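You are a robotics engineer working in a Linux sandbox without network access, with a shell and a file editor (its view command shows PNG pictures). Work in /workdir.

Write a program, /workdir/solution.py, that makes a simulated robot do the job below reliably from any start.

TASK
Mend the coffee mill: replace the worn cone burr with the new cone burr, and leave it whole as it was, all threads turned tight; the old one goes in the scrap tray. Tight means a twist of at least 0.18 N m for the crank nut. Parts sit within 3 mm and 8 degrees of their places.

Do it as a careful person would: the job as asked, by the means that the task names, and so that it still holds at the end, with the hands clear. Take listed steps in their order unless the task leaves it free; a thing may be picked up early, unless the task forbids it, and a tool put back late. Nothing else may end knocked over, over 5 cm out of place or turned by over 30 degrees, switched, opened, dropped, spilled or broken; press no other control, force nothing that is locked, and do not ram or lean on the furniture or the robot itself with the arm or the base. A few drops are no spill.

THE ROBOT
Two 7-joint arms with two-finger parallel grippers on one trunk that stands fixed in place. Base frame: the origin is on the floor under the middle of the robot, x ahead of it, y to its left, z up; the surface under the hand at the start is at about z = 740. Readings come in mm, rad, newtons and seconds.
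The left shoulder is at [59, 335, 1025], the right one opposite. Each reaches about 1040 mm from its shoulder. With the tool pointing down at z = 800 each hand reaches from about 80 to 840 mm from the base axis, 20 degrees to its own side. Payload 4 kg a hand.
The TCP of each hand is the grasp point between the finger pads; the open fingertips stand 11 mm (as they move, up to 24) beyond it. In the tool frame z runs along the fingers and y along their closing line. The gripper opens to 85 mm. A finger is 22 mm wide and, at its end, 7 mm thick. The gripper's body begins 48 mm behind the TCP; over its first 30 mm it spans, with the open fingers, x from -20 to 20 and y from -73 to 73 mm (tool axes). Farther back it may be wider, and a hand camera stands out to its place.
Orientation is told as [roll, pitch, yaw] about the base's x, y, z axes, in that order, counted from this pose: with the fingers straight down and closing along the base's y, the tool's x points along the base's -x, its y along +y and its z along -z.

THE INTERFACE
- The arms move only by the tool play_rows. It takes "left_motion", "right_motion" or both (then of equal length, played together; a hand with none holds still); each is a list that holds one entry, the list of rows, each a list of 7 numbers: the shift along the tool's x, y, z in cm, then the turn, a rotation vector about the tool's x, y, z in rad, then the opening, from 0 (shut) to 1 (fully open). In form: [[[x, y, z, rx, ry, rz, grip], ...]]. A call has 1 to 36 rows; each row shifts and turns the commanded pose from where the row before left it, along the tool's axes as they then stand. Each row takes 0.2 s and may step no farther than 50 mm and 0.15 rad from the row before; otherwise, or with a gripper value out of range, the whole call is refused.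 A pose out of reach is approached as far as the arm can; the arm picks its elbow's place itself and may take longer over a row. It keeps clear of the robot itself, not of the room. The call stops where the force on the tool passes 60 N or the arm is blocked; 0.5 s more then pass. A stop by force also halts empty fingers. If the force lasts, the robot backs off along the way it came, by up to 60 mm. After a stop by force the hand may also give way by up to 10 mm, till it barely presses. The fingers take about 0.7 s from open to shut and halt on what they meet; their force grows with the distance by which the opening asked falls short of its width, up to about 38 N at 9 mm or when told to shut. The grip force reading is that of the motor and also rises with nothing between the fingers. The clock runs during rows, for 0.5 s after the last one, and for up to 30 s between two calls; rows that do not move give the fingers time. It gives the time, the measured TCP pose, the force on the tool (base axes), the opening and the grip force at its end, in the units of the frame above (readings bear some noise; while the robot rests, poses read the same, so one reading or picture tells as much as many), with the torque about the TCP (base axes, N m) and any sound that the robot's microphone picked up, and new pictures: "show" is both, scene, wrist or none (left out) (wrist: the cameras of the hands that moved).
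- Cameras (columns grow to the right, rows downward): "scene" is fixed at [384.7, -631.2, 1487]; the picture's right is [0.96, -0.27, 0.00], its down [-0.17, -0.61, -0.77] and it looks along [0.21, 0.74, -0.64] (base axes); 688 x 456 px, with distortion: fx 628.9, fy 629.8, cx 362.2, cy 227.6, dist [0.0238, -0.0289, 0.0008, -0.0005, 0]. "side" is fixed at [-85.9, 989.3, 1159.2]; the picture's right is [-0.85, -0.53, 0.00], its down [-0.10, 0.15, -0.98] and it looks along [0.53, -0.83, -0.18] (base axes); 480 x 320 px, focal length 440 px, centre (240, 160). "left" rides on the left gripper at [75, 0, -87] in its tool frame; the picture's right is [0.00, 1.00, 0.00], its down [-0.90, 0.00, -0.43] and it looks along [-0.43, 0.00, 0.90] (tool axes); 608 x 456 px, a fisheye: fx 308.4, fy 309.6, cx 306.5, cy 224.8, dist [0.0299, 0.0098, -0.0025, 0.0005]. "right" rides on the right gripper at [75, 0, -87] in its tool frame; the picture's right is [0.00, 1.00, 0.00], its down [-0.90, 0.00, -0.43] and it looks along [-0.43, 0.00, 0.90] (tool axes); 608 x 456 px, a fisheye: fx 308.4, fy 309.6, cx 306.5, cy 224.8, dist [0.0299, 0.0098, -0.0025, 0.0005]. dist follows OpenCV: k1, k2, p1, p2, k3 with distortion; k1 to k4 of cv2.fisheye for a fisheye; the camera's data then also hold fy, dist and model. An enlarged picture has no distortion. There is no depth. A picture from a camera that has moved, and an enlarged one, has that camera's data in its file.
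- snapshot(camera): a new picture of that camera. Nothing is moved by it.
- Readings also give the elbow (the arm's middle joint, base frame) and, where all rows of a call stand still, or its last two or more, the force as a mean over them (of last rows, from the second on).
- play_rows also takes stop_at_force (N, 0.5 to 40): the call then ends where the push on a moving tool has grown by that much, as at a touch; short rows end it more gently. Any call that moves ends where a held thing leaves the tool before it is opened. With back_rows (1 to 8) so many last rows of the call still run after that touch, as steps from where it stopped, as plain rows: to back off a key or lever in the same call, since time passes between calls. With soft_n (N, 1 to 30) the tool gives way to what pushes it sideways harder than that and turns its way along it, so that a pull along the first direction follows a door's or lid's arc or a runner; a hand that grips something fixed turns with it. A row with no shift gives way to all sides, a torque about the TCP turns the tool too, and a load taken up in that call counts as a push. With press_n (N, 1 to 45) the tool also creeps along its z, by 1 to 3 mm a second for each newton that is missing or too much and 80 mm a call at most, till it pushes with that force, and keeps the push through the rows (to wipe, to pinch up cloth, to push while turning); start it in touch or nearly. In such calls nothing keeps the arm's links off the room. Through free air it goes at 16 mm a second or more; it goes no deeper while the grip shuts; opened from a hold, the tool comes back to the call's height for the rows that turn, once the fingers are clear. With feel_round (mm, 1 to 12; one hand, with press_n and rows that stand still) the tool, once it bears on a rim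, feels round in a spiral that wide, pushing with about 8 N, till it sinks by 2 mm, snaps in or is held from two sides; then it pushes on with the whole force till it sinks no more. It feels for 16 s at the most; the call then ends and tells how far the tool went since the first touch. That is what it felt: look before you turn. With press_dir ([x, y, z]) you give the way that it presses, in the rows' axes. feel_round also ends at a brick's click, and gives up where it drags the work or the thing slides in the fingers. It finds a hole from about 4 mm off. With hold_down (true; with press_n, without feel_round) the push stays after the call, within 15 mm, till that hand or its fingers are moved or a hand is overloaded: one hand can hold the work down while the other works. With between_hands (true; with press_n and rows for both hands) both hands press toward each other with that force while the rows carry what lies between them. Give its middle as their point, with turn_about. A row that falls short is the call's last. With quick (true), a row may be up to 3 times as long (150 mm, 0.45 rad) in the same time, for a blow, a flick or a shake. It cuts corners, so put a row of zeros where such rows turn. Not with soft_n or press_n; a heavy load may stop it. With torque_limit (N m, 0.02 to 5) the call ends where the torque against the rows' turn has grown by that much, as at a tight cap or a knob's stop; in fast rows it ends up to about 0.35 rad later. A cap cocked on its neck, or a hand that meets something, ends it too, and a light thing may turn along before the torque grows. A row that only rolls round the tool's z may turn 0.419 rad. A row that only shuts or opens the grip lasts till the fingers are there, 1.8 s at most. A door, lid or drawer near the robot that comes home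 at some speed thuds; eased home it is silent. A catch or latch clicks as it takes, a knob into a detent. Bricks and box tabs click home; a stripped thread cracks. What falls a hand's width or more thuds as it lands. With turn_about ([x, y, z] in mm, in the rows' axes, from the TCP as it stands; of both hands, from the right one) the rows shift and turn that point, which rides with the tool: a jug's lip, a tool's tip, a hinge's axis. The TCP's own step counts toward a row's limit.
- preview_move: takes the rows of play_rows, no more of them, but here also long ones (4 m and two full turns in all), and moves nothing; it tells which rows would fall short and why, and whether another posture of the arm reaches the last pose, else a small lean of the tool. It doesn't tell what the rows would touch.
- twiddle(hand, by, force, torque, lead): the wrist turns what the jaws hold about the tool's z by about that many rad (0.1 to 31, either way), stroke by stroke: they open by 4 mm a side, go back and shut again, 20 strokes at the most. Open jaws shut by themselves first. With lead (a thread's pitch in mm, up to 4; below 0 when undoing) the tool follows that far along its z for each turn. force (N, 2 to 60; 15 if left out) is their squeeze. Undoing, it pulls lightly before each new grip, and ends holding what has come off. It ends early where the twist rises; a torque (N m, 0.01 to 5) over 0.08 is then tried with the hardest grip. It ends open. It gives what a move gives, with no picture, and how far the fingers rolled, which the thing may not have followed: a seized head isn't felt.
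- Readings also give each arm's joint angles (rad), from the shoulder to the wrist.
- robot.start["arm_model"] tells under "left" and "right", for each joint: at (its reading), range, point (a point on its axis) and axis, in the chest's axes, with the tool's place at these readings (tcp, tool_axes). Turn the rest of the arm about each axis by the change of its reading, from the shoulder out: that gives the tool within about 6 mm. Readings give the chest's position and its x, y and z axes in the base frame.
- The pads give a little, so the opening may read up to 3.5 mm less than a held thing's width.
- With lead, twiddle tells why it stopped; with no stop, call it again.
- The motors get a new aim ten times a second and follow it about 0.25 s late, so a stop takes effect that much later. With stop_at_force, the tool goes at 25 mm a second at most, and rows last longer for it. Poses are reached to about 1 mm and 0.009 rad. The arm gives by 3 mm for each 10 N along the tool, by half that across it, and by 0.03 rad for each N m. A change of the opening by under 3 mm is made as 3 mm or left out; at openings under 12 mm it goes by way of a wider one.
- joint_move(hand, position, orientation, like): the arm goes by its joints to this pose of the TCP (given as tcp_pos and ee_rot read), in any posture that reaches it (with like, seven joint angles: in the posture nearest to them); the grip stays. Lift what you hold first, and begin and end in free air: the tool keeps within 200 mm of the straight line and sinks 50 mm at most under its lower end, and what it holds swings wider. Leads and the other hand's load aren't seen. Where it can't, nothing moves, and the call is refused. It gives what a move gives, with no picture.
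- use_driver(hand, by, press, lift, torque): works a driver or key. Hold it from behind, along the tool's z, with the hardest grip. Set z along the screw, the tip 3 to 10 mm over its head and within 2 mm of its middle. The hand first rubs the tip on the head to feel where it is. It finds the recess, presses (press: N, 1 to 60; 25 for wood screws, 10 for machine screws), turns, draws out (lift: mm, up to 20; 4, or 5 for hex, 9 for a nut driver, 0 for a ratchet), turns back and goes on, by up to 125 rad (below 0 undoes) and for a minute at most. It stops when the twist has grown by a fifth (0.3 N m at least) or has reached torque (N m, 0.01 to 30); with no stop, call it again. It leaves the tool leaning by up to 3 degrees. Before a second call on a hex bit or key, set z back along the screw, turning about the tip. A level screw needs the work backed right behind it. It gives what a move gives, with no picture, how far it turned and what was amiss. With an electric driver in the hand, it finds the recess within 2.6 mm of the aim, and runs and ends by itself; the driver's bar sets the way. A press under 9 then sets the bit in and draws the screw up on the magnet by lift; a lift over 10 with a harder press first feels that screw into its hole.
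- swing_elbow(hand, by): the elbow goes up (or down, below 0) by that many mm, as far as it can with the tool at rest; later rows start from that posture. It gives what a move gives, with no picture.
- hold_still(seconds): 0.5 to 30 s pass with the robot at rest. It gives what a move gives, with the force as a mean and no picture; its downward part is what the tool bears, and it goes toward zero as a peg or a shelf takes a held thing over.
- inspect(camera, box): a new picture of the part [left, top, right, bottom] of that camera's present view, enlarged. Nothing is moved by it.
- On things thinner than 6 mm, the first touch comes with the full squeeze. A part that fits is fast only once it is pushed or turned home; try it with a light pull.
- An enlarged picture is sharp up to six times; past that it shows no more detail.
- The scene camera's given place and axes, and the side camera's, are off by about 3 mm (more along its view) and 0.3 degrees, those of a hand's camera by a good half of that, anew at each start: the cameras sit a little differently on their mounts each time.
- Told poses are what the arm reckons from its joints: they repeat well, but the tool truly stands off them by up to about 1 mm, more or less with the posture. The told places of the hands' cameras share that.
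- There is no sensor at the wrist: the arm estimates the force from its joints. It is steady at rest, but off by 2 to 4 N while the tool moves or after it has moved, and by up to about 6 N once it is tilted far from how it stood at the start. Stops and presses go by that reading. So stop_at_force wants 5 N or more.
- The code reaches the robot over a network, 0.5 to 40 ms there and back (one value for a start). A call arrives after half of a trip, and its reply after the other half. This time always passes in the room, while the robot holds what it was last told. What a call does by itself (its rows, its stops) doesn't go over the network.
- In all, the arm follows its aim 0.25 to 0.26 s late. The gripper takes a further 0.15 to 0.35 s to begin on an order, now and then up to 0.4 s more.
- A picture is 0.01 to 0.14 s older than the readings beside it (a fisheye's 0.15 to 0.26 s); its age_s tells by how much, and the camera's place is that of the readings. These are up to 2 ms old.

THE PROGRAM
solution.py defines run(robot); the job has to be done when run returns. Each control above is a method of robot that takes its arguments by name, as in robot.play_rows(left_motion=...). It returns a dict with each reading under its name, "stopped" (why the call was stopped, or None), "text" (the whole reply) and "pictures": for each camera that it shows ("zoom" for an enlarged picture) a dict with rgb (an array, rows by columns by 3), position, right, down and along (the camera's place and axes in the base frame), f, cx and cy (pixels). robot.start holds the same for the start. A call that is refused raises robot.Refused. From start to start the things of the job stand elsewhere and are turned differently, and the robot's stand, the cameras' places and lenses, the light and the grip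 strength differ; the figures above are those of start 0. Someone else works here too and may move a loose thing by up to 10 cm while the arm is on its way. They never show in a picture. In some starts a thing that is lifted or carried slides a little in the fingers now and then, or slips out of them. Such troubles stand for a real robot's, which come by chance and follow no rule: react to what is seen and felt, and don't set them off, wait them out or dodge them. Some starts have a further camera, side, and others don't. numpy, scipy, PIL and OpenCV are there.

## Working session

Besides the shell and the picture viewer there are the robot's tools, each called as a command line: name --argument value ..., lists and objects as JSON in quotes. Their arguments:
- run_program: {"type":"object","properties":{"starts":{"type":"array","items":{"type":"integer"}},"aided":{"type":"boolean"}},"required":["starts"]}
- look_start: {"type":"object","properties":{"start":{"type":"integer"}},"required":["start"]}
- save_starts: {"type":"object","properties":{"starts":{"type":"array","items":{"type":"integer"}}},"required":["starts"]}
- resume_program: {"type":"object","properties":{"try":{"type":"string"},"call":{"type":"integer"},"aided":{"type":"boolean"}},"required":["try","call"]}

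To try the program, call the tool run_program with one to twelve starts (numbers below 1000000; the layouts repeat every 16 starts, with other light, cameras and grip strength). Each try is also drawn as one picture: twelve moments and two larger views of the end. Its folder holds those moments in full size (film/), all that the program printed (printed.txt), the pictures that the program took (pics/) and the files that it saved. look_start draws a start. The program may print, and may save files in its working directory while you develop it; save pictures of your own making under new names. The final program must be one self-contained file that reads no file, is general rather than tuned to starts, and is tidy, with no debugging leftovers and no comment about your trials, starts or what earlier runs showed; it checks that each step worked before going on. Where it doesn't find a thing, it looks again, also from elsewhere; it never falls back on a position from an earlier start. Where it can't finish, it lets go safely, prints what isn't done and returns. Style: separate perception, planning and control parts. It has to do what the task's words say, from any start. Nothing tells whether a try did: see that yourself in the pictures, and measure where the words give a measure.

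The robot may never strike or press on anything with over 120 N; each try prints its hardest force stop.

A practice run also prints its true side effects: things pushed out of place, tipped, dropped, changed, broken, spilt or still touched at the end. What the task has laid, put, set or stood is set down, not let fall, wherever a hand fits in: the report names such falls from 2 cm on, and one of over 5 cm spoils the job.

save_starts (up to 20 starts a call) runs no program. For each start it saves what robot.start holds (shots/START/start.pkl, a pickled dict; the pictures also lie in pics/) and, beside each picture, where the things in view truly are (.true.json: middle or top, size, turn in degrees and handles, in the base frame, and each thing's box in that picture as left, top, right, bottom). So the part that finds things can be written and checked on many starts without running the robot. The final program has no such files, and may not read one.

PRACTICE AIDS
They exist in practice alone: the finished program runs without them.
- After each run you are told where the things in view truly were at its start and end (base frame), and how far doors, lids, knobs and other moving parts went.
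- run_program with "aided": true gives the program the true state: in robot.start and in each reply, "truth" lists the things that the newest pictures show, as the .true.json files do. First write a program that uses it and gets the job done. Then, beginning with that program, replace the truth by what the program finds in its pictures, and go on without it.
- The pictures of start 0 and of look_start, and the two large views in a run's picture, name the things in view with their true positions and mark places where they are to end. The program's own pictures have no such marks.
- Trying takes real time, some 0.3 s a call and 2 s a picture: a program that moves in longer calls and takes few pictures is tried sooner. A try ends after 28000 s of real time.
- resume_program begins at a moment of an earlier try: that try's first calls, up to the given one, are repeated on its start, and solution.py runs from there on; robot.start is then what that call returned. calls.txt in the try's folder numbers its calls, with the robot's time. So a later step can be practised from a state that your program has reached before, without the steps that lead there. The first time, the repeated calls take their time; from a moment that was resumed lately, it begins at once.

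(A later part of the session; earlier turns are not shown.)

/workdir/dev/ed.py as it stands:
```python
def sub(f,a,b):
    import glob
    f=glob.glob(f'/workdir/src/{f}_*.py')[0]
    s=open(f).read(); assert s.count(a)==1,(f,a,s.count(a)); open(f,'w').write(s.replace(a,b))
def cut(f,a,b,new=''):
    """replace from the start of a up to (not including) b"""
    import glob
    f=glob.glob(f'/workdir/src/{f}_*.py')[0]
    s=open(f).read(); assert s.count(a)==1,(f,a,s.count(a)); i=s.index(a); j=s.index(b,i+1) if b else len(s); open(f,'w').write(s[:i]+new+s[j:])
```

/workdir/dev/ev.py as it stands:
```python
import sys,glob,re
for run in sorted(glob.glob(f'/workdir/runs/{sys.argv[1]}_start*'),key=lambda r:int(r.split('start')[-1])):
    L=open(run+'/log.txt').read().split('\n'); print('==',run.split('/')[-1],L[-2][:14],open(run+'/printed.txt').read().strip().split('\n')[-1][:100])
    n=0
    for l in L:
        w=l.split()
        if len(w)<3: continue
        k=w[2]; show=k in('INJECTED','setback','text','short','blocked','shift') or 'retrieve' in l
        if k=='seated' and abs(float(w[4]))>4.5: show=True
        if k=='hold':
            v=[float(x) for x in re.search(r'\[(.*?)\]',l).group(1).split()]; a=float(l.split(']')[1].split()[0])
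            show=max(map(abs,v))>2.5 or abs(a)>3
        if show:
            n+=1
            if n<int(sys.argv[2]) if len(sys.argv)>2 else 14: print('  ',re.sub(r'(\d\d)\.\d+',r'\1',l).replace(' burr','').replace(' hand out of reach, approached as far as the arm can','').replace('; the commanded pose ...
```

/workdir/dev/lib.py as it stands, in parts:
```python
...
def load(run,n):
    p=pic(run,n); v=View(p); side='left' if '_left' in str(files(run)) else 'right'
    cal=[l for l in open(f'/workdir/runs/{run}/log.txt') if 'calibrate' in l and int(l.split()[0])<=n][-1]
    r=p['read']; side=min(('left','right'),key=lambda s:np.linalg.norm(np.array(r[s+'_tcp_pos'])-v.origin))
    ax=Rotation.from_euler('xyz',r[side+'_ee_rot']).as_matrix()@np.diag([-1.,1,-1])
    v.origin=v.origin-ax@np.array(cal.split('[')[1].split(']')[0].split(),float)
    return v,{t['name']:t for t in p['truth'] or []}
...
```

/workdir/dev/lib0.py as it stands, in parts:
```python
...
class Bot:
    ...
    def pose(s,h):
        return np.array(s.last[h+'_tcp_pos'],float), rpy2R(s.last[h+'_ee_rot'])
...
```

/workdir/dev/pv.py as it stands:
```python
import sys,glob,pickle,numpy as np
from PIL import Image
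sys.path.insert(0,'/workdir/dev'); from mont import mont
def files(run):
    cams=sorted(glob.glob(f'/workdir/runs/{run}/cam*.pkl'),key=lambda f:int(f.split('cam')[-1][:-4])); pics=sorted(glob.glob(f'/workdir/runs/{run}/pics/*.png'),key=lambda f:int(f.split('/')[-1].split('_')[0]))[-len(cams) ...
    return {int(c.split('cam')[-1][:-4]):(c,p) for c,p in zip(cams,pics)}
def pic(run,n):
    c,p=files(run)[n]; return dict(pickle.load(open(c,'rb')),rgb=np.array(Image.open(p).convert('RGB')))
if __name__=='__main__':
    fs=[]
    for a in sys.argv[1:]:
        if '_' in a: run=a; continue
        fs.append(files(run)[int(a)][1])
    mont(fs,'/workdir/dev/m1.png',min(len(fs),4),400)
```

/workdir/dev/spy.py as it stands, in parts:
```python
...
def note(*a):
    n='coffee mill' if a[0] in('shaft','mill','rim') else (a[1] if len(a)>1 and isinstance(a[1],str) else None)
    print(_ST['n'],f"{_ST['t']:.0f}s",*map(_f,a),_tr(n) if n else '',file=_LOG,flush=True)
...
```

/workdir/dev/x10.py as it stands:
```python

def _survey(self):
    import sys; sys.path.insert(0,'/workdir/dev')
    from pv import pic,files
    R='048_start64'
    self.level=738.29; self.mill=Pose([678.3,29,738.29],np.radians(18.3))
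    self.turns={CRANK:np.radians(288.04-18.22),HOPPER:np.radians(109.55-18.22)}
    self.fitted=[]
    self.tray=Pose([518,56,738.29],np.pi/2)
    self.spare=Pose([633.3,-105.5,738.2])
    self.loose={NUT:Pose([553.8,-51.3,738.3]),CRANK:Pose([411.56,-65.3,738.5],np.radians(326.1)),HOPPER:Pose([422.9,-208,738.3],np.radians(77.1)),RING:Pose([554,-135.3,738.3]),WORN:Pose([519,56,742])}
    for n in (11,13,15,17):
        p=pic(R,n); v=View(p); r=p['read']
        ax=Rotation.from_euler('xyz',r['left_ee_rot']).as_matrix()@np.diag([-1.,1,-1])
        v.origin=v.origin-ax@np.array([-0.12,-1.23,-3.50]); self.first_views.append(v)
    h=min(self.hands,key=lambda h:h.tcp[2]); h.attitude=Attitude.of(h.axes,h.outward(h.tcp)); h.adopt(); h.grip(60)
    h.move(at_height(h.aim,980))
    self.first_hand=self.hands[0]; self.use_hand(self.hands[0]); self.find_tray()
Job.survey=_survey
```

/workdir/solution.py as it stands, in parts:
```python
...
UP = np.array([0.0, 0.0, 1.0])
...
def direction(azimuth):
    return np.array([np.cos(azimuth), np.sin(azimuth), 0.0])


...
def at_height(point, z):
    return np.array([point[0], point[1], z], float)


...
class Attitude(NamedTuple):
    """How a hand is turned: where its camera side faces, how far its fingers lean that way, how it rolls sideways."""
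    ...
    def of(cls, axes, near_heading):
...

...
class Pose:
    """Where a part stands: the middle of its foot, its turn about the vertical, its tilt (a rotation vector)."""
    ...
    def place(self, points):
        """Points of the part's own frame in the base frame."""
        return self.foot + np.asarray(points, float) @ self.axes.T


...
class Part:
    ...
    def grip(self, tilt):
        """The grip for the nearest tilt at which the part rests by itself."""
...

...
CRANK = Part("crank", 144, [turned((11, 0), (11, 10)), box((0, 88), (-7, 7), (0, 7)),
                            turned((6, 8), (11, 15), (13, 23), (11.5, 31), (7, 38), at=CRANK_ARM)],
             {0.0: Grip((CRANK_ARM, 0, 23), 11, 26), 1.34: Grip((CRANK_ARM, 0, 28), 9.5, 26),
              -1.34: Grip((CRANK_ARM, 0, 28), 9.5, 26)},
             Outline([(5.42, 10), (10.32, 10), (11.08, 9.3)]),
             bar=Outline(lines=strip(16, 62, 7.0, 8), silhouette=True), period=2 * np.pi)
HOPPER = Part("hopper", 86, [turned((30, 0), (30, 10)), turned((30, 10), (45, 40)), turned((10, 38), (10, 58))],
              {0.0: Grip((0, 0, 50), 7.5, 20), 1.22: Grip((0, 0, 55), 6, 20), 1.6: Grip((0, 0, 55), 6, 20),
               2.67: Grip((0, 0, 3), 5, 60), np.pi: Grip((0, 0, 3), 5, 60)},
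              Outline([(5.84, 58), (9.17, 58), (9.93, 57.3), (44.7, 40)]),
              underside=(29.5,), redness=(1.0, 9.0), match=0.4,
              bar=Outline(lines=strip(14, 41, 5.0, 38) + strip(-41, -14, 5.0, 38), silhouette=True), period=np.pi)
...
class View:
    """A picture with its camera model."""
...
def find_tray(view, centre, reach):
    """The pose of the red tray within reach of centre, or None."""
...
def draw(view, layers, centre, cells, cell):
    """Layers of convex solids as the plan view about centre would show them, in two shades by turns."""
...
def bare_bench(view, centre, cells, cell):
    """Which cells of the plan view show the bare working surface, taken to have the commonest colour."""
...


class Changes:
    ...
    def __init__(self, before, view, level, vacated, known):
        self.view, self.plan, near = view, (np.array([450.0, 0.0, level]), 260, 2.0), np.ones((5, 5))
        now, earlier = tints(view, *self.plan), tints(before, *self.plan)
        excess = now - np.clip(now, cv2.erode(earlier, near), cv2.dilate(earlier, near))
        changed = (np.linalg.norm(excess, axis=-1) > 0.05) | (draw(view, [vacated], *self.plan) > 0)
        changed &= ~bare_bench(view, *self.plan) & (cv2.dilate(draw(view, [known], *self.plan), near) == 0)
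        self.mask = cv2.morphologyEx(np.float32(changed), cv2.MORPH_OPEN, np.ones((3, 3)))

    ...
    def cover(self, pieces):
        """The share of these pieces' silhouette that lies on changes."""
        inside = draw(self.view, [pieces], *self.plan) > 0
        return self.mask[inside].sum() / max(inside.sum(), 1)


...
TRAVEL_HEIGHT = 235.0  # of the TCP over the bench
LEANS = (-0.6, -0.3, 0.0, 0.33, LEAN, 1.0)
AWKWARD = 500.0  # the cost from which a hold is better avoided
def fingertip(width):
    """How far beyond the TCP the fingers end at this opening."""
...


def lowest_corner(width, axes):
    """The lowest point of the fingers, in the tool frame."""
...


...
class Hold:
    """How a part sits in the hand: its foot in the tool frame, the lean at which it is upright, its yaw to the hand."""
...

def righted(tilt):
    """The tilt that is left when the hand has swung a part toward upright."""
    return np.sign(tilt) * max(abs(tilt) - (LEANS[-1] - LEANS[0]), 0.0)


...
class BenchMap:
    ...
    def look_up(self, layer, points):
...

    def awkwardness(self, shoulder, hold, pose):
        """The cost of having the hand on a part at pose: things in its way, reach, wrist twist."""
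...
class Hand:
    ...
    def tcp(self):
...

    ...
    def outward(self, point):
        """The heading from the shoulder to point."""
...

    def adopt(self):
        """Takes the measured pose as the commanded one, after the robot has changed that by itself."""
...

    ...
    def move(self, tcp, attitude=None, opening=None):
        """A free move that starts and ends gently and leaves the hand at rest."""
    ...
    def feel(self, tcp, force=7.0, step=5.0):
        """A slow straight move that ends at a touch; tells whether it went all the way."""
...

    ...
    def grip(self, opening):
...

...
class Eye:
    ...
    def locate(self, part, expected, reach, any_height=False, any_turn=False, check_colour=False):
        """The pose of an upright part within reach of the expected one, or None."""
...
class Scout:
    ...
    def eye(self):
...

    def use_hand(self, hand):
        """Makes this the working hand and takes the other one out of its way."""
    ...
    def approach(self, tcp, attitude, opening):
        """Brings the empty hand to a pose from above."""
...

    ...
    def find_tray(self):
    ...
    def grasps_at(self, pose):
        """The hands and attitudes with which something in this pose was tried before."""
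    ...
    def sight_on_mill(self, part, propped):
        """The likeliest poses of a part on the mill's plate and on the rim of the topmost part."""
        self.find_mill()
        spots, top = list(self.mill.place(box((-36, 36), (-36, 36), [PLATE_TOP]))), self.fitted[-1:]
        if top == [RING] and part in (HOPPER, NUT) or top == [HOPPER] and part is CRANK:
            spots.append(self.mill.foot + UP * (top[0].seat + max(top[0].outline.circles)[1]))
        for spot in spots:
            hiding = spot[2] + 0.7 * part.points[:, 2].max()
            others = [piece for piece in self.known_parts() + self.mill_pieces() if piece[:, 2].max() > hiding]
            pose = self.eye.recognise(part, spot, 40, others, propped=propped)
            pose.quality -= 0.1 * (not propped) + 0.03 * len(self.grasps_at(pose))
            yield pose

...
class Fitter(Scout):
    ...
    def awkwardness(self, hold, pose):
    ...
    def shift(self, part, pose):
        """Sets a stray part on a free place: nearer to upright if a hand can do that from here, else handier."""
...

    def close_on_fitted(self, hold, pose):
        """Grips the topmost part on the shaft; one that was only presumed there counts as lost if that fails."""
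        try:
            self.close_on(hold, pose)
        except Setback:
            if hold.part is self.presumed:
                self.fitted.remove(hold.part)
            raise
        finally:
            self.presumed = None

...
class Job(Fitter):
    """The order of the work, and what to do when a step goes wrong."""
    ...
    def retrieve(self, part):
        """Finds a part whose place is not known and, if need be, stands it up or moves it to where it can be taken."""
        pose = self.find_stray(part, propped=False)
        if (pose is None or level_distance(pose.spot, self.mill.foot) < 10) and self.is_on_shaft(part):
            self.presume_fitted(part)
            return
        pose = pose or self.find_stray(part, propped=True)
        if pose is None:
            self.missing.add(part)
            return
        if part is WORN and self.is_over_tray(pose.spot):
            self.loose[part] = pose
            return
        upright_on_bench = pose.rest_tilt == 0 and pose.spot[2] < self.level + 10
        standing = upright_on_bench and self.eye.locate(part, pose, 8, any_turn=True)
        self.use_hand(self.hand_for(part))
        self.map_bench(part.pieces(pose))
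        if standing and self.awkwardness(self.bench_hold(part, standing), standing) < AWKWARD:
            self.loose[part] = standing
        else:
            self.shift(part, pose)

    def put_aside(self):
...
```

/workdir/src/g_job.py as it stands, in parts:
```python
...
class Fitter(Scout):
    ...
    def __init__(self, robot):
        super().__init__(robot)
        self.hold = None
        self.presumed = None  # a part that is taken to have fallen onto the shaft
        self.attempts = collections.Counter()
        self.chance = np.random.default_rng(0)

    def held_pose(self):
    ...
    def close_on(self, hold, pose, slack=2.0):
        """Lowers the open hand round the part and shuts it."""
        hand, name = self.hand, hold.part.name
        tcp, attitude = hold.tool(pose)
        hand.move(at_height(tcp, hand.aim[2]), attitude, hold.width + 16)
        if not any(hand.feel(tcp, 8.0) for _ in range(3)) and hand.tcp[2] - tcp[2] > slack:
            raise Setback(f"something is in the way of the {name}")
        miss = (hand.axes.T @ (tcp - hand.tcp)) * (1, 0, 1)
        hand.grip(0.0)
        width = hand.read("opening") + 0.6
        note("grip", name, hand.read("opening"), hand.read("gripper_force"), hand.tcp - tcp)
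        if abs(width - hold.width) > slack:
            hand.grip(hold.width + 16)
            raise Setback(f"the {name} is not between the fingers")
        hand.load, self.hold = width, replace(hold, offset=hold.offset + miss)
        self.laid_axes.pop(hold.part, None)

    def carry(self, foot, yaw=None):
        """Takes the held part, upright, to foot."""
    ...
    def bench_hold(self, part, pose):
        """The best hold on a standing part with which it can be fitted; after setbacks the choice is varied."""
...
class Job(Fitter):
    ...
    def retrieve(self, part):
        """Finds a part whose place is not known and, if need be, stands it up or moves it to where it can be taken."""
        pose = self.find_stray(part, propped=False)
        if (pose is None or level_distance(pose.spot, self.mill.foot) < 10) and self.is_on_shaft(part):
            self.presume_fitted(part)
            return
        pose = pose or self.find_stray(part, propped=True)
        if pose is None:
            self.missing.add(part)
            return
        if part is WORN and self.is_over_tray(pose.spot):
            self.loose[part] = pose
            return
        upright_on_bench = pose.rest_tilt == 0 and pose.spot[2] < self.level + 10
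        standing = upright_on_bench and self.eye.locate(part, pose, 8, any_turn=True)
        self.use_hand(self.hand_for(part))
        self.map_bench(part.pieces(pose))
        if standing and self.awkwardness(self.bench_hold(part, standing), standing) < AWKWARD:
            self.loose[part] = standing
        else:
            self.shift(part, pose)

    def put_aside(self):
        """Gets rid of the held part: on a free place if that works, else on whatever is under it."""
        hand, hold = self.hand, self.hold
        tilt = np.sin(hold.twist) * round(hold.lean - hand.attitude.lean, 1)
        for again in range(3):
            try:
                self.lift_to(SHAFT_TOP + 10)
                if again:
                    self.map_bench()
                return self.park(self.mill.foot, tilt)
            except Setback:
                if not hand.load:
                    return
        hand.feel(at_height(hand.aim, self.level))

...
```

```bash
cd /workdir/dev; cat > p10.py <<'E'
from ed import *
sub('d','''        changed &= ~bare_bench(view, *self.plan) & (cv2.dilate(draw(view, [known], *self.plan), near) == 0)
''','''        self.judged = cv2.dilate(draw(view, [known], *self.plan), near) == 0
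        changed &= self.judged & ~bare_bench(view, *self.plan)
''')
sub('d','''        """The share of these pieces' silhouette that lies on changes."""''','''        """The share of these pieces' silhouette that lies on changes, not counting up to half on known things."""''')
sub('d','''max(inside.sum(), 1)''','''max(self.judged[inside].sum(), inside.sum() / 2, 1)''')
sub('g','''    def close_on_fitted(self''','''    def nudge(self, part, pose):
        """Pushes a stray part a little aside with the shut fingers, so that it comes to rest in another way."""
        fingers, pushes = Hold(part, 0.0, UP * (fingertip(0.0) + 8), 0.0, 0.0), []
        for hand, side, askew in itertools.product(self.hands, (1, -1), np.arange(-1.5, 1.51, 0.25)):
            way, heading = direction(pose.yaw + side * np.pi / 2), hand.outward(pose.spot) + askew
            edge = pose.spot + way * ((pose.place(part.points) - pose.spot) @ way).min()
            ends = [Pose(edge - way * 22, heading), Pose(pose.spot + way * 6, heading)]
            pushes.append((sum(self.bench.awkwardness(hand.shoulder, fingers, end) for end in ends), hand, ends))
        cost, hand, ends = min(pushes, key=lambda push: push[0])
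        (start, attitude), (finish, _) = map(fingers.tool, ends)
        self.grasps.append((pose, hand, attitude))
        note("shift", part.name, "NUDGE", hand.side, start, finish, list(attitude), cost)
        if cost < 4 * AWKWARD:
            self.use_hand(hand)
            self.approach(at_height(start, self.level + TRAVEL_HEIGHT), attitude, 0.0)
            if hand.feel(start):
                hand.feel(finish)
            hand.feel(hand.aim + UP * 50)

    def close_on_fitted(self''')
sub('g','''        upright_on_bench = pose.rest_tilt == 0 and pose.spot[2] < self.level + 10
        standing = upright_on_bench and self.eye.locate(part, pose, 8, any_turn=True)''','''        on_bench = pose.spot[2] < self.level + 10
        standing = on_bench and pose.rest_tilt == 0 and self.eye.locate(part, pose, 8, any_turn=True)''')
sub('g','''        else:
            self.shift(part, pose)''','''        elif on_bench and len(self.grasps_at(pose)) % 3 == 2:
            self.nudge(part, pose)
        else:
            self.shift(part, pose)''')
E
python3 p10.py
cat > mkresume.py <<'E'
import sys,re,pickle,numpy as np
sys.path.insert(0,'/workdir/dev')
from pv import files
run,call,lost=sys.argv[1],int(sys.argv[2]),sys.argv[3]
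L=[l for l in open(f'/workdir/runs/{run}/log.txt') if int(l.split()[0])<=call+8]
vec=lambda l,i=0:[float(x) for x in re.findall(r'\[(.*?)\]',l)[i].split()]
kind=lambda k:[l for l in L if l.split()[2]==k]
turn=kind('turn')[:2]; n0=int(turn[0].split()[0])
mills=kind('mill'); m0=[l for l in mills if int(l.split()[0])<=n0][-1]; yaw0=float(m0.split(']')[1].split()[0])
F=files(run); views=[n for n in F if n>n0][:4]; side='left' if 'left' in F[views[0]][1] else 'right'
cal=vec([l for l in kind('calibrate') if int(l.split()[0])<=n0][-1]); level=vec(mills[0])[2]
T={}
for n in F:
    if n<=call+8: T.update({t['name']:t for t in pickle.load(open(F[n][0],'rb'))['truth'] or []})
mill=vec(mills[-1]); fitted=[]; loose=[]
for P,name,seat in [('WORN','worn cone burr',66),('NEW','cone burr',66),('RING','ring burr',66),('HOPPER','mill hopper',86),('CRANK','mill crank',144),('NUT','crank nut',154)]:
    t=T[name]
    if P==lost: continue
    if t['foot_top_z'][0]>795: fitted.append(P); continue
    y=np.radians(t['yaw']); c=np.array(t['centre'][:2])-(42*np.array([np.cos(y),np.sin(y)]) if P=='CRANK' else 0)
    loose.append(f"{P}:Pose([{c[0]},{c[1]},{level+4*(P=='WORN')}],{y})")
spare=vec([l for l in kind('measure') if 'new cone' in l][0])
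open('/workdir/dev/x10.py','w').write(f'''
def _survey(self):
    import sys; sys.path.insert(0,'/workdir/dev')
    from pv import pic
    self.level={level}; self.mill=Pose([{mill[0]},{mill[1]},{level}],np.radians({yaw0}))
    self.turns={{CRANK:np.radians({float(turn[0].split()[4])-yaw0}),HOPPER:np.radians({float(turn[1].split()[4])-yaw0})}}
    self.fitted=[{','.join(fitted)}]; self.loose={{{','.join(loose)}}}; self.spare=Pose({spare})
    for n in {views}:
        p=pic('{run}',n); v=View(p); r=p['read']
        ax=Rotation.from_euler('xyz',r['{side}_ee_rot']).as_matrix()@np.diag([-1.,1,-1])
        v.origin=v.origin-ax@np.array({cal}); self.first_views.append(v)
    h=min(self.hands,key=lambda h:h.tcp[2]); h.attitude=Attitude.of(h.axes,h.outward(h.tcp)); h.adopt(); h.grip(60)
    h.move(at_height(h.aim,980))
    self.first_hand=self.hands[{int(side=='right')}]; self.use_hand(self.first_hand); self.find_tray()
Job.survey=_survey
''')
print(fitted,loose,views,side)
E
python3 mkresume.py 052_start11 347 CRANK; cd ..; cat src/[a-g]_*.py dev/spy.py dev/x10.py > solution.py; sed -n 343,352p runs/052_start11/calls.txt
```

```text
['NEW', 'RING', 'HOPPER'] ['WORN:Pose([434.0,-115.0,743.39],2.705260340591211)', 'NUT:Pose([494.0,43.0,739.39],-1.413716694115407)'] [16, 18, 20, 22] right
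343 870.9 s play_rows
344 873.3 s play_rows
345 876.1 s play_rows
346 877.4 s play_rows
347 879.0 s play_rows
348 880.3 s play_rows
349 883.8 s play_rows
350 885.2 s play_rows
351 888.7 s play_rows
352 890.1 s play_rows
```

resume_program --try "052_start11" --call 350 --aided true

```text
start 11: the program ran to its end; ended at 2190 s after 746 calls; force stops 0; side effects: scrap tray was pushed out of place; scrap tray was dropped, not set down; picture: runs/053_start11/film.png
truly, at the start (base frame, mm): coffee mill middle [703.0, -85.0, 822.0], turned -103.0 degrees; cone burr middle [567.0, 59.0, 760.0], turned -5.0 degrees; ring burr middle [703.0, -85.0, 820.0], turned -103.0 degrees; mill hopper middle [703.0, -85.0, 855.0], turned -103.0 degrees; mill crank middle [693.0, -126.0, 903.0], turned -103.0 degrees; crank nut middle [703.0, -85.0, 903.0], turned -103.0 degrees; worn cone burr middle [703.0, -85.0, 826.0], turned -103.0 degrees; scrap tray top [528.0, -76.0, 744.0], turned -69.0 degrees; piston seal middle [581.0, -306.0, 744.0], turned -90.0 degrees; piston seal middle [581.0, -221.0, 744.0], turned -90.0 degrees; piston collar middle [671.0, -306.0, 748.0], turned -90.0 degrees; scrap tray middle [528.0, -76.0, 750.0], turned -69.0 degrees; spacer ring middle [671.0, -221.0, 744.0], turned -90.0 degrees; spare group head middle [656.0, -486.0, 819.0], turned -90.0 degrees; dome nut middle [391.0, 284.0, 749.0], turned -90.0 degrees; cylinder liner middle [766.0, -311.0, 772.0], turned -90.0 degrees
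truly, at the end (base frame, mm): coffee mill middle [703.0, -85.0, 822.0], turned -103.0 degrees; cone burr middle [703.0, -85.0, 826.0], turned -22.0 degrees; ring burr middle [703.0, -85.0, 820.0], turned -105.0 degrees; mill hopper middle [703.0, -85.0, 855.0], turned -102.0 degrees; mill crank middle [289.0, -210.0, 748.0], turned 91.0 degrees; crank nut middle [494.0, 43.0, 749.0], turned -81.0 degrees; worn cone burr middle [434.0, -115.0, 756.0], turned 155.0 degrees; scrap tray top [413.0, -105.0, 744.0], turned -40.0 degrees; scrap tray middle [413.0, -105.0, 750.0], turned -40.0 degrees; valve needle middle [661.0, 231.0, 798.0], turned -90.0 degrees; piston seal middle [581.0, -221.0, 744.0], turned -90.0 degrees; dome nut middle [391.0, 364.0, 749.0], turned -90.0 degrees; lower post middle [661.0, 416.0, 818.0], turned -90.0 degrees; tower base middle [586.0, 584.0, 761.0], turned -90.0 degrees; tower shelf middle [471.0, 324.0, 760.0], turned -90.0 degrees; upper post middle [661.0, 278.0, 811.0], turned -90.0 degrees
Setback with the crank: something is in the way of the crank.
Setback with the crank: something is in the way of the crank.
Setback with the crank: something is in the way of the crank.
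Setback with the crank: something is in the way of the crank.
Setback with the crank: something is in the way of the crank.
Setback with the crank: something is in the way of the crank.
Setback with the crank: something is in the way of the crank.
Setback with the crank: something is in the way of the crank.
Setback with the crank: something is in the way of the crank.
Setback with the crank: something is in the way of the crank.
Setback with the crank: something is in the way of the crank.
Gave up: something is in the way of the crank.
Not done: the crank is not fitted properly; the crank nut is not fitted properly.
```

```bash
cd /workdir; grep -B2 -E " shift " runs/053_start11/log.txt | grep -v "^--" | cut -c1-165 | head -36
```

```text
44 944s recognise crank [299.43 -218.03 739.39] [292.37 -223.33 739.39] 92.25 0.00 0.65 1.01  <T 291 -220 z712 y90 t161>
45 944s measure crank [292.81 -266.05 737.40] 0.51 0.45 1.01  <T 291 -220 z712 y90 t161>
47 953s shift crank right [295.00 -183.20 777.02] [0.04 -0.60 -0.00] False 33.00  <T 291 -220 z712 y90 t161>
94 1029s recognise crank [300.13 -217.60 739.39] [293.07 -222.90 739.39] 92.25 0.00 0.65 1.01  <T 291 -220 z712 y90 t161>
95 1029s measure crank [292.86 -266.02 735.96] 0.52 0.40 1.01  <T 291 -220 z712 y90 t161>
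97 1039s shift crank right [287.95 -183.07 777.12] [0.04 -0.30 -0.00] False 288.35  <T 291 -220 z712 y90 t161>
142 1113s recognise crank [299.90 -217.60 739.39] [292.83 -221.13 739.39] 92.25 0.00 0.64 1.02  <T 291 -220 z712 y90 t161>
143 1113s measure crank [292.58 -265.92 735.28] 0.51 0.41 1.01  <T 291 -220 z712 y90 t161>
145 1123s shift crank NUDGE right [327.81 -219.76 771.35] [286.84 -221.37 771.35] [0.45 0.00 -0.00] 14559.31  <T 291 -220 z712 y90 t161>
178 1169s recognise crank [299.43 -216.03 739.39] [292.37 -221.33 739.39] 92.25 0.00 0.65 1.01  <T 291 -220 z712 y90 t161>
179 1169s measure crank [292.93 -265.85 735.26] 0.50 0.39 1.02  <T 291 -220 z712 y90 t161>
181 1179s shift crank right [296.53 -181.14 776.72] [3.18 0.66 -0.00] True 819.91  <T 291 -220 z712 y90 t161>
234 1275s recognise crank [299.43 -216.03 739.39] [292.37 -221.33 739.39] 92.25 0.00 0.67 1.02  <T 291 -219 z712 y90 t161>
235 1275s measure crank [292.82 -264.27 738.23] 0.50 0.43 1.01  <T 291 -219 z712 y90 t161>
237 1285s shift crank left [296.53 -181.14 776.72] [-3.10 0.66 -0.00] True 459.51  <T 291 -219 z712 y90 t161>
290 1393s recognise crank [299.43 -213.80 739.39] [292.37 -219.10 739.39] 92.25 0.00 0.65 1.02  <T 291 -216 z712 y90 t161>
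291 1393s measure crank [292.75 -262.95 738.80] 0.50 0.47 1.02  <T 291 -216 z712 y90 t161>
293 1402s shift crank NUDGE right [327.34 -217.73 771.35] [286.37 -219.34 771.35] [0.45 0.00 -0.00] 14653.07  <T 291 -216 z712 y90 t161>
328 1448s recognise crank [300.13 -213.83 739.39] [291.30 -219.13 739.39] 92.25 0.00 0.67 1.02  <T 291 -216 z712 y90 t161>
329 1448s measure crank [292.43 -262.06 738.56] 0.51 0.43 1.02  <T 291 -216 z712 y90 t161>
331 1457s shift crank left [293.94 -179.00 777.02] [0.04 -0.60 -0.00] False 169.18  <T 291 -216 z712 y90 t161>
384 1561s recognise crank [299.43 -212.03 739.39] [292.37 -217.33 739.39] 92.25 0.00 0.66 1.02  <T 291 -214 z712 y90 t161>
385 1561s measure crank [292.67 -259.74 739.43] 0.52 0.44 1.01  <T 291 -214 z712 y90 t161>
387 1570s shift crank right [304.64 -176.82 773.36] [3.18 1.00 -0.00] False 999.81  <T 291 -214 z712 y90 t161>
439 1664s recognise crank [299.90 -211.83 739.39] [291.07 -217.13 739.39] 92.25 0.00 0.63 1.02  <T 291 -214 z712 y90 t161>
440 1664s measure crank [292.44 -259.80 738.83] 0.50 0.45 1.01  <T 291 -214 z712 y90 t161>
442 1673s shift crank NUDGE right [326.04 -215.76 771.35] [285.07 -217.37 771.35] [-0.04 0.00 -0.00] 14001.88  <T 291 -214 z712 y90 t161>
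478 1720s recognise crank [299.43 -211.80 739.39] [292.37 -217.10 739.39] 92.25 0.00 0.66 1.02  <T 291 -214 z712 y90 t161>
479 1720s measure crank [292.44 -259.52 738.82] 0.50 0.43 1.02  <T 291 -214 z712 y90 t161>
481 1730s shift crank left [287.25 -177.27 777.12] [0.04 -0.30 -0.00] False 425.50  <T 291 -214 z712 y90 t161>
535 1830s recognise crank [297.43 -208.03 739.39] [290.37 -213.33 739.39] 92.25 0.00 0.67 1.02  <T 289 -211 z712 y90 t161>
536 1830s measure crank [291.05 -256.30 738.37] 0.49 0.43 1.02  <T 289 -211 z712 y90 t161>
538 1840s shift crank right [293.00 -173.20 777.02] [0.04 -0.60 -0.00] False 37.33  <T 289 -211 z712 y90 t161>
588 1920s recognise crank [298.13 -207.60 739.39] [289.30 -212.90 739.39] 92.25 0.00 0.69 1.02  <T 289 -210 z712 y90 t161>
589 1920s measure crank [291.04 -256.06 738.29] 0.50 0.42 1.02  <T 289 -210 z712 y90 t161>
591 1929s shift crank right [284.18 -173.07 777.12] [0.04 -0.30 -0.00] False 283.96  <T 289 -210 z712 y90 t161>
```

```bash
cd /workdir/dev; cat > p11.py <<'E'
from ed import *
sub('g','''        self.attempts = collections.Counter()
''','''        self.attempts = collections.Counter()
        self.open_tries = collections.Counter()  # grips on each part since the last one that held
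''')
sub('g','''        hand.move(at_height(tcp, hand.aim[2]), attitude, hold.width + 16)
        if not any''','''        self.open_tries[hold.part] += 1
        hand.move(at_height(tcp, hand.aim[2]), attitude, hold.width + 16)
        if not any''')
sub('g','''        self.laid_axes.pop(hold.part, None)
''','''        self.laid_axes.pop(hold.part, None)
        del self.open_tries[hold.part]
''')
cut('g','    def nudge(self','    def close_on_fitted','''    def nudge(self, part, pose):
        """Pushes a stray part a little aside with the shut fingers, so that it comes to rest in another way."""
        def cost(hand, fingers, ends):
            return sum(self.bench.awkwardness(hand.shoulder, fingers, end) for end in ends)

        del self.open_tries[part]
        ways = [(hand, *way) for hand in self.hands for way in ways_to_push(part, pose, hand.outward(pose.spot))]
        hand, fingers, ends = min(ways, key=lambda way: cost(*way))
        (start, attitude), (finish, _) = map(fingers.tool, ends)
        note("shift", part.name, "NUDGE", hand.side, start, finish, list(attitude), cost(hand, fingers, ends))
        if cost(hand, fingers, ends) < 4 * AWKWARD:
            self.use_hand(hand)
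            self.approach(at_height(start, self.level + TRAVEL_HEIGHT), attitude, 0.0)
            if hand.feel(start):
                hand.feel(finish)
            hand.feel(hand.aim + UP * 50)

''')
sub('e','def righted(tilt):','''def ways_to_push(part, pose, outward):
    """The shut hand, as a hold with the bench 8 mm under its tip, and the ends of its way across a resting part."""
    for side, askew, lean in itertools.product((1, -1), np.arange(-1.5, 1.51, 0.25), LEANS[:-1]):
        way, axes = direction(pose.yaw + side * np.pi / 2), Attitude(0.0, lean).axes
        edge = pose.spot + way * ((pose.place(part.points) - pose.spot) @ way).min()
        ends = [Pose(end, outward + askew) for end in (edge - way * 26, pose.spot + way * 6)]
        yield Hold(part, 0.0, lowest_corner(0.0, axes) - axes.T @ UP * 8, lean, 0.0), ends


def righted(tilt):''')
cut('g','''        if standing and self.awkwardness(''','    def put_aside','''        if on_bench and self.open_tries[part] >= 2:
            self.nudge(part, pose)
        elif standing and self.awkwardness(self.bench_hold(part, standing), standing) < AWKWARD:
            self.loose[part] = standing
        else:
            self.shift(part, pose)

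''')
E
python3 p11.py; cd ..; sed -i 's/open_tries/failed_grips/g; s/# grips on each part since the last one that held/# on each part, since the last one that held/' src/g_job.py; cat src/[a-g]_*.py dev/spy.py dev/x10.py > solution.py
```

```text
(no output)
```

resume_program --try "052_start11" --call 350 --aided true

```text
start 11: the program ran to its end; ended at 3589 s after 1120 calls; force stops 0; side effects: scrap tray was pushed out of place; scrap tray was dropped, not set down; picture: runs/054_start11/film.png
truly, at the start (base frame, mm): coffee mill middle [703.0, -85.0, 822.0], turned -103.0 degrees; cone burr middle [567.0, 59.0, 760.0], turned -5.0 degrees; ring burr middle [703.0, -85.0, 820.0], turned -103.0 degrees; mill hopper middle [703.0, -85.0, 855.0], turned -103.0 degrees; mill crank middle [693.0, -126.0, 903.0], turned -103.0 degrees; crank nut middle [703.0, -85.0, 903.0], turned -103.0 degrees; worn cone burr middle [703.0, -85.0, 826.0], turned -103.0 degrees; scrap tray top [528.0, -76.0, 744.0], turned -69.0 degrees; piston seal middle [581.0, -306.0, 744.0], turned -90.0 degrees; piston seal middle [581.0, -221.0, 744.0], turned -90.0 degrees; piston collar middle [671.0, -306.0, 748.0], turned -90.0 degrees; scrap tray middle [528.0, -76.0, 750.0], turned -69.0 degrees; spacer ring middle [671.0, -221.0, 744.0], turned -90.0 degrees; spare group head middle [656.0, -486.0, 819.0], turned -90.0 degrees; dome nut middle [391.0, 284.0, 749.0], turned -90.0 degrees; cylinder liner middle [766.0, -311.0, 772.0], turned -90.0 degrees
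truly, at the end (base frame, mm): coffee mill middle [703.0, -85.0, 822.0], turned -103.0 degrees; cone burr middle [703.0, -85.0, 826.0], turned -22.0 degrees; ring burr middle [703.0, -85.0, 820.0], turned -105.0 degrees; mill hopper middle [703.0, -85.0, 855.0], turned -103.0 degrees; crank nut middle [494.0, 43.0, 749.0], turned -81.0 degrees; worn cone burr middle [434.0, -115.0, 756.0], turned 155.0 degrees; scrap tray top [413.0, -105.0, 744.0], turned -40.0 degrees; scrap tray middle [413.0, -105.0, 750.0], turned -40.0 degrees; valve needle middle [661.0, 231.0, 798.0], turned -90.0 degrees; piston seal middle [581.0, -221.0, 744.0], turned -90.0 degrees; dome nut middle [391.0, 364.0, 749.0], turned -90.0 degrees; lower post middle [661.0, 416.0, 818.0], turned -90.0 degrees; tower base middle [586.0, 584.0, 761.0], turned -90.0 degrees; tower shelf middle [471.0, 324.0, 760.0], turned -90.0 degrees; lower post middle [661.0, 370.0, 818.0], turned -90.0 degrees; upper post middle [661.0, 278.0, 811.0], turned -90.0 degrees
Setback with the crank: something is in the way of the crank.
Setback with the crank: something is in the way of the crank.
Setback with the crank: the crank is not between the fingers.
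Setback with the crank: the crank is not between the fingers.
Setback with the crank: the crank is not between the fingers.
Setback with the crank: a pose was not reached.
Setback with the crank: the crank is not between the fingers.
Setback with the crank: the crank is not between the fingers.
Setback with the crank: the crank is not between the fingers.
Setback with the crank: the crank is not between the fingers.
Setback with the crank: the crank is not between the fingers.
Gave up: the crank is not between the fingers.
Not done: the crank is not fitted properly; the crank nut is not fitted properly.
```

```bash
cd /workdir; python3 dev/ev.py 054 30 | cut -c1-170
```

```text
== 054_start11 1120 3589s end Not done: the crank is not fitted properly; the crank nut is not fitted properly.
   7 896s STEP crank retrieve  <T 291 -220 z712 y90 t161>
   46 952s shift crank right [295 -183 777] [0.04 -0.60 -0.00] False 32  <T 291 -220 z712 y90 t161>
   53 969s setback crank something is in the way of the crank  <T 291 -220 z712 y90 t161>
   59 984s STEP crank retrieve  <T 291 -220 z712 y90 t161>
   94 1034s shift crank right [287 -183 777] [0.04 -0.30 -0.00] False 288  <T 291 -220 z712 y90 t161>
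   101 1051s setback crank something is in the way of the crank  <T 291 -220 z712 y90 t161>
   107 1066s STEP crank retrieve  <T 291 -219 z712 y90 t161>
   144 1118s shift crank NUDGE right [335 -218 773] [290 -220 773] [0.20 -0.60 -0.00] 1378  <T 291 -219 z712 y90 t161>
   149 1136s text heard: thud 
   150 1139s STEP crank retrieve  <T 291 -219 z712 y90 t161>
   206 1219s setback crank the crank is not between the fingers  <T 164 -131 z40 y23 t77>
   212 1228s STEP crank retrieve  <T 164 -131 z40 y23 t77>
   316 1499s STEP crank retrieve  <T 164 -131 z40 y23 t77>
   407 1756s shift crank right [602 -96 843] [-0.30 1.00 -0.00] True 61  <T 164 -131 z40 y23 t77>
   413 1772s setback crank the crank is not between the fingers  <T 164 -131 z40 y23 t77>
   419 1784s STEP crank retrieve  <T 164 -131 z40 y23 t77>
   503 2012s shift crank left [601 -96 843] [-0.30 1.00 -0.00] True 16  <T 164 -131 z40 y23 t77>
   513 2038s setback crank the crank is not between the fingers  <T 164 -131 z40 y23 t77>
   520 2057s STEP crank retrieve  <T 164 -131 z40 y23 t77>
   602 2292s shift crank right [772 -154 845] [-0.09 0.00 0.00] False 18201  <T 164 -131 z40 y23 t77>
   603 2295s short [772 -154 974] [-63 31 17] right: row 10 (row 10: joint 4 at its end (1 is at the shoulder); short by 9.0 mm and 0.0 rad) [0.31 1.17 0
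   604 2296s short [772 -154 974] [-60 29 16] right: row 1 (row 1: joint 4 at its end (1 is at the shoulder); short by 15 mm and 0.017 rad) [0.30 1.18 0.
   604 2296s setback crank a pose was not reached  <T 164 -131 z40 y23 t77>
   608 2301s STEP crank retrieve  <T 164 -131 z40 y23 t77>
   693 2553s shift crank right [599 -108 843] [-0.30 1.00 -0.00] True 58  <T 164 -131 z40 y23 t77>
   699 2569s setback crank the crank is not between the fingers  <T 164 -131 z40 y23 t77>
   706 2585s STEP crank retrieve  <T 164 -131 z40 y23 t77>
   785 2808s shift crank right [617 -101 847] [-0.30 0.33 -0.00] False 57  <T 164 -131 z40 y23 t77>
   791 2822s setback crank the crank is not between the fingers  <T 164 -131 z40 y23 t77>
```

```bash
cd /workdir/dev; cat > p12.py <<'E'
from ed import *
sub('g','''            return sum(self.bench.awkwardness(hand.shoulder, fingers, end) for end in ends)
''','''            beyond = pose.spot + (ends[1].foot - pose.spot) * 10
            cramped = self.bench.look_up(self.bench.room, beyond) < 16
            return sum(self.bench.awkwardness(hand.shoulder, fingers, end) for end in ends) / 2 + 4 * AWKWARD * cramped
''')
sub('g','''        """Pushes a stray part a little aside with the shut fingers, so that it comes to rest in another way."""''','''        """Pushes a stray part a little toward free bench, so that it comes to rest in another way."""''')
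sub('g','pose.quality -= 0.1 * (not propped) + 0.03','pose.quality -= (0.04 if propped else 0.1) + 0.03')
E
python3 p12.py; cd ..; cat src/[a-g]_*.py dev/spy.py dev/x10.py > solution.py
```

```text
(no output)
```

resume_program --try "052_start11" --call 350 --aided true

```text
start 11: the program ran to its end; ended at 2262 s after 800 calls; force stops 0; side effects: scrap tray was pushed out of place; scrap tray was dropped, not set down; picture: runs/055_start11/film.png
truly, at the start (base frame, mm): coffee mill middle [703.0, -85.0, 822.0], turned -103.0 degrees; cone burr middle [567.0, 59.0, 760.0], turned -5.0 degrees; ring burr middle [703.0, -85.0, 820.0], turned -103.0 degrees; mill hopper middle [703.0, -85.0, 855.0], turned -103.0 degrees; mill crank middle [693.0, -126.0, 903.0], turned -103.0 degrees; crank nut middle [703.0, -85.0, 903.0], turned -103.0 degrees; worn cone burr middle [703.0, -85.0, 826.0], turned -103.0 degrees; scrap tray top [528.0, -76.0, 744.0], turned -69.0 degrees; piston seal middle [581.0, -306.0, 744.0], turned -90.0 degrees; piston seal middle [581.0, -221.0, 744.0], turned -90.0 degrees; piston collar middle [671.0, -306.0, 748.0], turned -90.0 degrees; scrap tray middle [528.0, -76.0, 750.0], turned -69.0 degrees; spacer ring middle [671.0, -221.0, 744.0], turned -90.0 degrees; spare group head middle [656.0, -486.0, 819.0], turned -90.0 degrees; dome nut middle [391.0, 284.0, 749.0], turned -90.0 degrees; cylinder liner middle [766.0, -311.0, 772.0], turned -90.0 degrees
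truly, at the end (base frame, mm): coffee mill middle [703.0, -85.0, 822.0], turned -103.0 degrees; cone burr middle [703.0, -85.0, 826.0], turned -22.0 degrees; ring burr middle [703.0, -85.0, 820.0], turned -105.0 degrees; mill hopper middle [703.0, -85.0, 855.0], turned -102.0 degrees; mill crank middle [288.0, -211.0, 748.0], turned 94.0 degrees; crank nut middle [494.0, 43.0, 749.0], turned -81.0 degrees; worn cone burr middle [434.0, -115.0, 756.0], turned 155.0 degrees; scrap tray top [413.0, -105.0, 744.0], turned -40.0 degrees; scrap tray middle [413.0, -105.0, 750.0], turned -40.0 degrees; valve needle middle [661.0, 231.0, 798.0], turned -90.0 degrees; piston seal middle [581.0, -221.0, 744.0], turned -90.0 degrees; dome nut middle [391.0, 364.0, 749.0], turned -90.0 degrees; lower post middle [661.0, 416.0, 818.0], turned -90.0 degrees; tower base middle [586.0, 584.0, 761.0], turned -90.0 degrees; tower shelf middle [471.0, 324.0, 760.0], turned -90.0 degrees; upper post middle [661.0, 278.0, 811.0], turned -90.0 degrees
Setback with the crank: something is in the way of the crank.
Setback with the crank: something is in the way of the crank.
Setback with the crank: something is in the way of the crank.
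Setback with the crank: something is in the way of the crank.
Setback with the crank: something is in the way of the crank.
Setback with the crank: something is in the way of the crank.
Setback with the crank: something is in the way of the crank.
Setback with the crank: something is in the way of the crank.
Setback with the crank: something is in the way of the crank.
Setback with the crank: something is in the way of the crank.
Setback with the crank: something is in the way of the crank.
Gave up: something is in the way of the crank.
Not done: the crank is not fitted properly; the crank nut is not fitted properly.
```

```bash
cd /workdir; python3 dev/ev.py 055 30 | cut -c1-170
```

```text
== 055_start11 800 2262s end  Not done: the crank is not fitted properly; the crank nut is not fitted properly.
   7 896s STEP crank retrieve  <T 291 -220 z712 y90 t161>
   46 950s shift crank right [298 -263 777] [0.04 -0.60 -0.00] False 737  <T 291 -220 z712 y90 t161>
   53 968s setback crank something is in the way of the crank  <T 291 -220 z712 y90 t161>
   59 983s STEP crank retrieve  <T 291 -220 z712 y90 t161>
   97 1040s shift crank right [287 -181 777] [0.04 -0.30 -0.00] False 289  <T 291 -220 z712 y90 t161>
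   104 1057s setback crank something is in the way of the crank  <T 291 -220 z712 y90 t161>
   110 1072s STEP crank retrieve  <T 291 -220 z712 y90 t161>
   148 1125s shift crank NUDGE right [258 -223 773] [303 -221 773] [-0.06 -0.60 -0.00] 2476  <T 291 -220 z712 y90 t161>
   148 1125s STEP crank retrieve  <T 291 -220 z712 y90 t161>
   189 1183s shift crank right [300 -181 776] [3.11 0.66 -0.00] True 781  <T 291 -220 z712 y90 t161>
   197 1207s setback crank something is in the way of the crank  <T 291 -220 z712 y90 t161>
   204 1226s STEP crank retrieve  <T 291 -220 z712 y90 t161>
   244 1283s shift crank left [295 -180 776] [-3.10 0.66 -0.00] True 458  <T 291 -220 z712 y90 t161>
   256 1319s setback crank something is in the way of the crank  <T 291 -220 z712 y90 t161>
   262 1337s STEP crank retrieve  <T 291 -217 z712 y90 t161>
   304 1406s shift crank NUDGE right [258 -220 773] [303 -219 773] [-0.05 -0.60 -0.00] 2512  <T 291 -217 z712 y90 t161>
   304 1406s STEP crank retrieve  <T 291 -217 z712 y90 t161>
   342 1460s shift crank left [295 -179 777] [0.04 -0.60 -0.00] False 168  <T 291 -217 z712 y90 t161>
   344 1467s blocked [420 -520 1120] [-1.80 0.20 -2.50]  [0.00 1.00 -1.50] 
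   352 1489s setback crank something is in the way of the crank  <T 291 -217 z712 y90 t161>
   358 1504s STEP crank retrieve  <T 291 -215 z712 y90 t161>
   401 1577s shift crank right [304 -176 773] [3.18 1.00 -0.00] False 999  <T 291 -215 z712 y90 t161>
   409 1602s setback crank something is in the way of the crank  <T 291 -215 z712 y90 t161>
   416 1621s STEP crank retrieve  <T 291 -215 z712 y90 t161>
   457 1683s shift crank NUDGE right [256 -218 773] [301 -217 773] [-0.04 -0.60 -0.00] 2417  <T 291 -215 z712 y90 t161>
   457 1683s STEP crank retrieve  <T 291 -215 z712 y90 t161>
   495 1738s shift crank left [287 -177 777] [0.04 -0.30 -0.00] False 425  <T 291 -215 z712 y90 t161>
   504 1766s setback crank something is in the way of the crank  <T 291 -215 z712 y90 t161>
   510 1780s STEP crank retrieve  <T 290 -212 z712 y90 t161>
```

```bash
cd /workdir/dev; python3 mkresume.py 052_start9 208 WORN; cd ..; echo 'Job.MOST_ATTEMPTS=5' >> dev/x10.py; cat src/[a-g]_*.py dev/spy.py dev/x10.py > solution.py
```

```text
[] ['NEW:Pose([481.0,177.0,739.71],1.53588974175501)', 'RING:Pose([398.0,-159.0,739.71],-1.9373154697137058)', 'HOPPER:Pose([435.0,-33.0,739.71],-0.15707963267948966)', 'CRANK:Pose([339.3684008537777,58.00102662948872,739.71],-1.0297442586766545)', 'NUT:Pose([565.0,-16.0,739.71],-1.710422666954443)'] [11, 13, 15, 17] left
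```

resume_program --try "052_start9" --call 208 --aided true

```text
start 9: the program ran to its end; ended at 2111 s after 648 calls; force stops 0; side effects: cm worn was dropped, not set down; picture: runs/056_start9/film.png
truly, at the start (base frame, mm): coffee mill middle [686.0, 19.0, 822.0], turned -91.0 degrees; cone burr middle [481.0, 177.0, 760.0], turned 88.0 degrees; ring burr middle [686.0, 19.0, 820.0], turned -91.0 degrees; mill hopper middle [686.0, 19.0, 855.0], turned -91.0 degrees; mill crank middle [685.0, -23.0, 903.0], turned -91.0 degrees; crank nut middle [686.0, 19.0, 903.0], turned -91.0 degrees; worn cone burr middle [686.0, 19.0, 826.0], turned -91.0 degrees; scrap tray top [554.0, 90.0, 744.0], turned 95.0 degrees; scrap tray middle [554.0, 90.0, 750.0], turned 95.0 degrees; piston seal middle [531.0, -206.0, 744.0], turned -90.0 degrees; valve needle middle [611.0, 331.0, 798.0], turned -90.0 degrees; piston seal middle [531.0, -121.0, 744.0], turned -90.0 degrees; upper post middle [611.0, 378.0, 811.0], turned -90.0 degrees; piston collar middle [621.0, -206.0, 748.0], turned -90.0 degrees; spacer ring middle [621.0, -121.0, 744.0], turned -90.0 degrees; dome nut middle [341.0, 384.0, 749.0], turned -90.0 degrees
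truly, at the end (base frame, mm): coffee mill middle [686.0, 19.0, 822.0], turned -91.0 degrees; cone burr middle [686.0, 19.0, 826.0], turned 41.0 degrees; ring burr middle [685.0, 19.0, 820.0], turned -83.0 degrees; mill hopper middle [686.0, 19.0, 855.0], turned 89.0 degrees; mill crank middle [685.0, -23.0, 903.0], turned -92.0 degrees; crank nut middle [686.0, 19.0, 903.0], turned -125.0 degrees; worn cone burr middle [613.0, 77.0, 770.0], turned -92.0 degrees; scrap tray top [551.0, 94.0, 744.0], turned 95.0 degrees; scrap tray middle [551.0, 94.0, 750.0], turned 95.0 degrees; piston seal middle [531.0, -121.0, 744.0], turned -90.0 degrees; spacer ring middle [621.0, -121.0, 744.0], turned -90.0 degrees; piston seal middle [531.0, -206.0, 744.0], turned -90.0 degrees; piston middle [716.0, -121.0, 804.0], turned -90.0 degrees; piston collar middle [621.0, -206.0, 748.0], turned -90.0 degrees; spare group head middle [606.0, -386.0, 819.0], turned -90.0 degrees; cylinder liner middle [716.0, -211.0, 772.0], turned -90.0 degrees
Setback with the crank: the crank cannot be taken where it stands.
Setback with the crank: the crank cannot be taken where it stands.
Not done: the worn cone burr is not in the scrap tray.
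```

```bash
cd /workdir; python3 dev/ev.py 056 30 | cut -c1-170; grep -E "cover" runs/056_start9/log.txt | head -5 | cut -c1-120
```

```text
== 056_start9 648 2111s end  Not done: the worn cone burr is not in the scrap tray.
   9 627s STEP worn cone retrieve  <T 613 75 z745 y-95 t37>
   90 783s STEP worn cone retrieve  <T 613 75 z745 y-95 t37>
   178 947s text feel_round the left tool went since the first touch: [-1.8, 0.5, -6.1] / stopped in row 3 (left hand): it sank and bears again, or is he
   181 955s STEP worn cone retrieve  <T 613 75 z745 y-94 t37>
   260 1099s STEP worn cone retrieve  <T 613 75 z745 y-94 t37>
   329 1236s setback crank the crank cannot be taken where it stands  <T 361 22 z734 y-59 t77>
   333 1241s STEP crank retrieve  <T 361 22 z734 y-59 t77>
   355 1294s shift crank right [377 -15 773] [0.54 0.33 -0.00] False 7.44  <T 361 22 z734 y-59 t77>
   369 1327s STEP crank retrieve  <T 361 22 z734 y-59 t77>
   392 1381s shift crank right [423 112 769] [1.03 1.00 -0.00] True 2.36  <T 398 153 z734 y-32 t77>
   413 1441s setback crank the crank cannot be taken where it stands  <T 432 -17 z740 y-58 t0>
   417 1446s STEP crank retrieve  <T 432 -17 z740 y-58 t0>
   441 1499s shift crank right [454 -51 777] [0.54 0.33 -0.00] False 0.86  <T 432 -17 z740 y-58 t0>
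   481 1569s STEP worn cone retrieve  <T 613 75 z745 y-94 t37>
   582 1960s STEP worn cone retrieve  <T 613 76 z745 y-94 t37>
19 637s cover worn cone burr [0.38]  <T 613 75 z745 y-95 t37>
24 640s cover worn cone burr [0.22 0.28 0.14]  <T 613 75 z745 y-95 t37>
30 644s cover worn cone burr [0.00 0.16 0.18 0.00]  <T 613 75 z745 y-95 t37>
38 648s cover worn cone burr [0.12 0.06 0.12 0.06 0.13 0.14]  <T 613 75 z745 y-95 t37>
55 686s cover worn cone burr [0.35 0.05]  <T 613 75 z745 y-95 t37>
```

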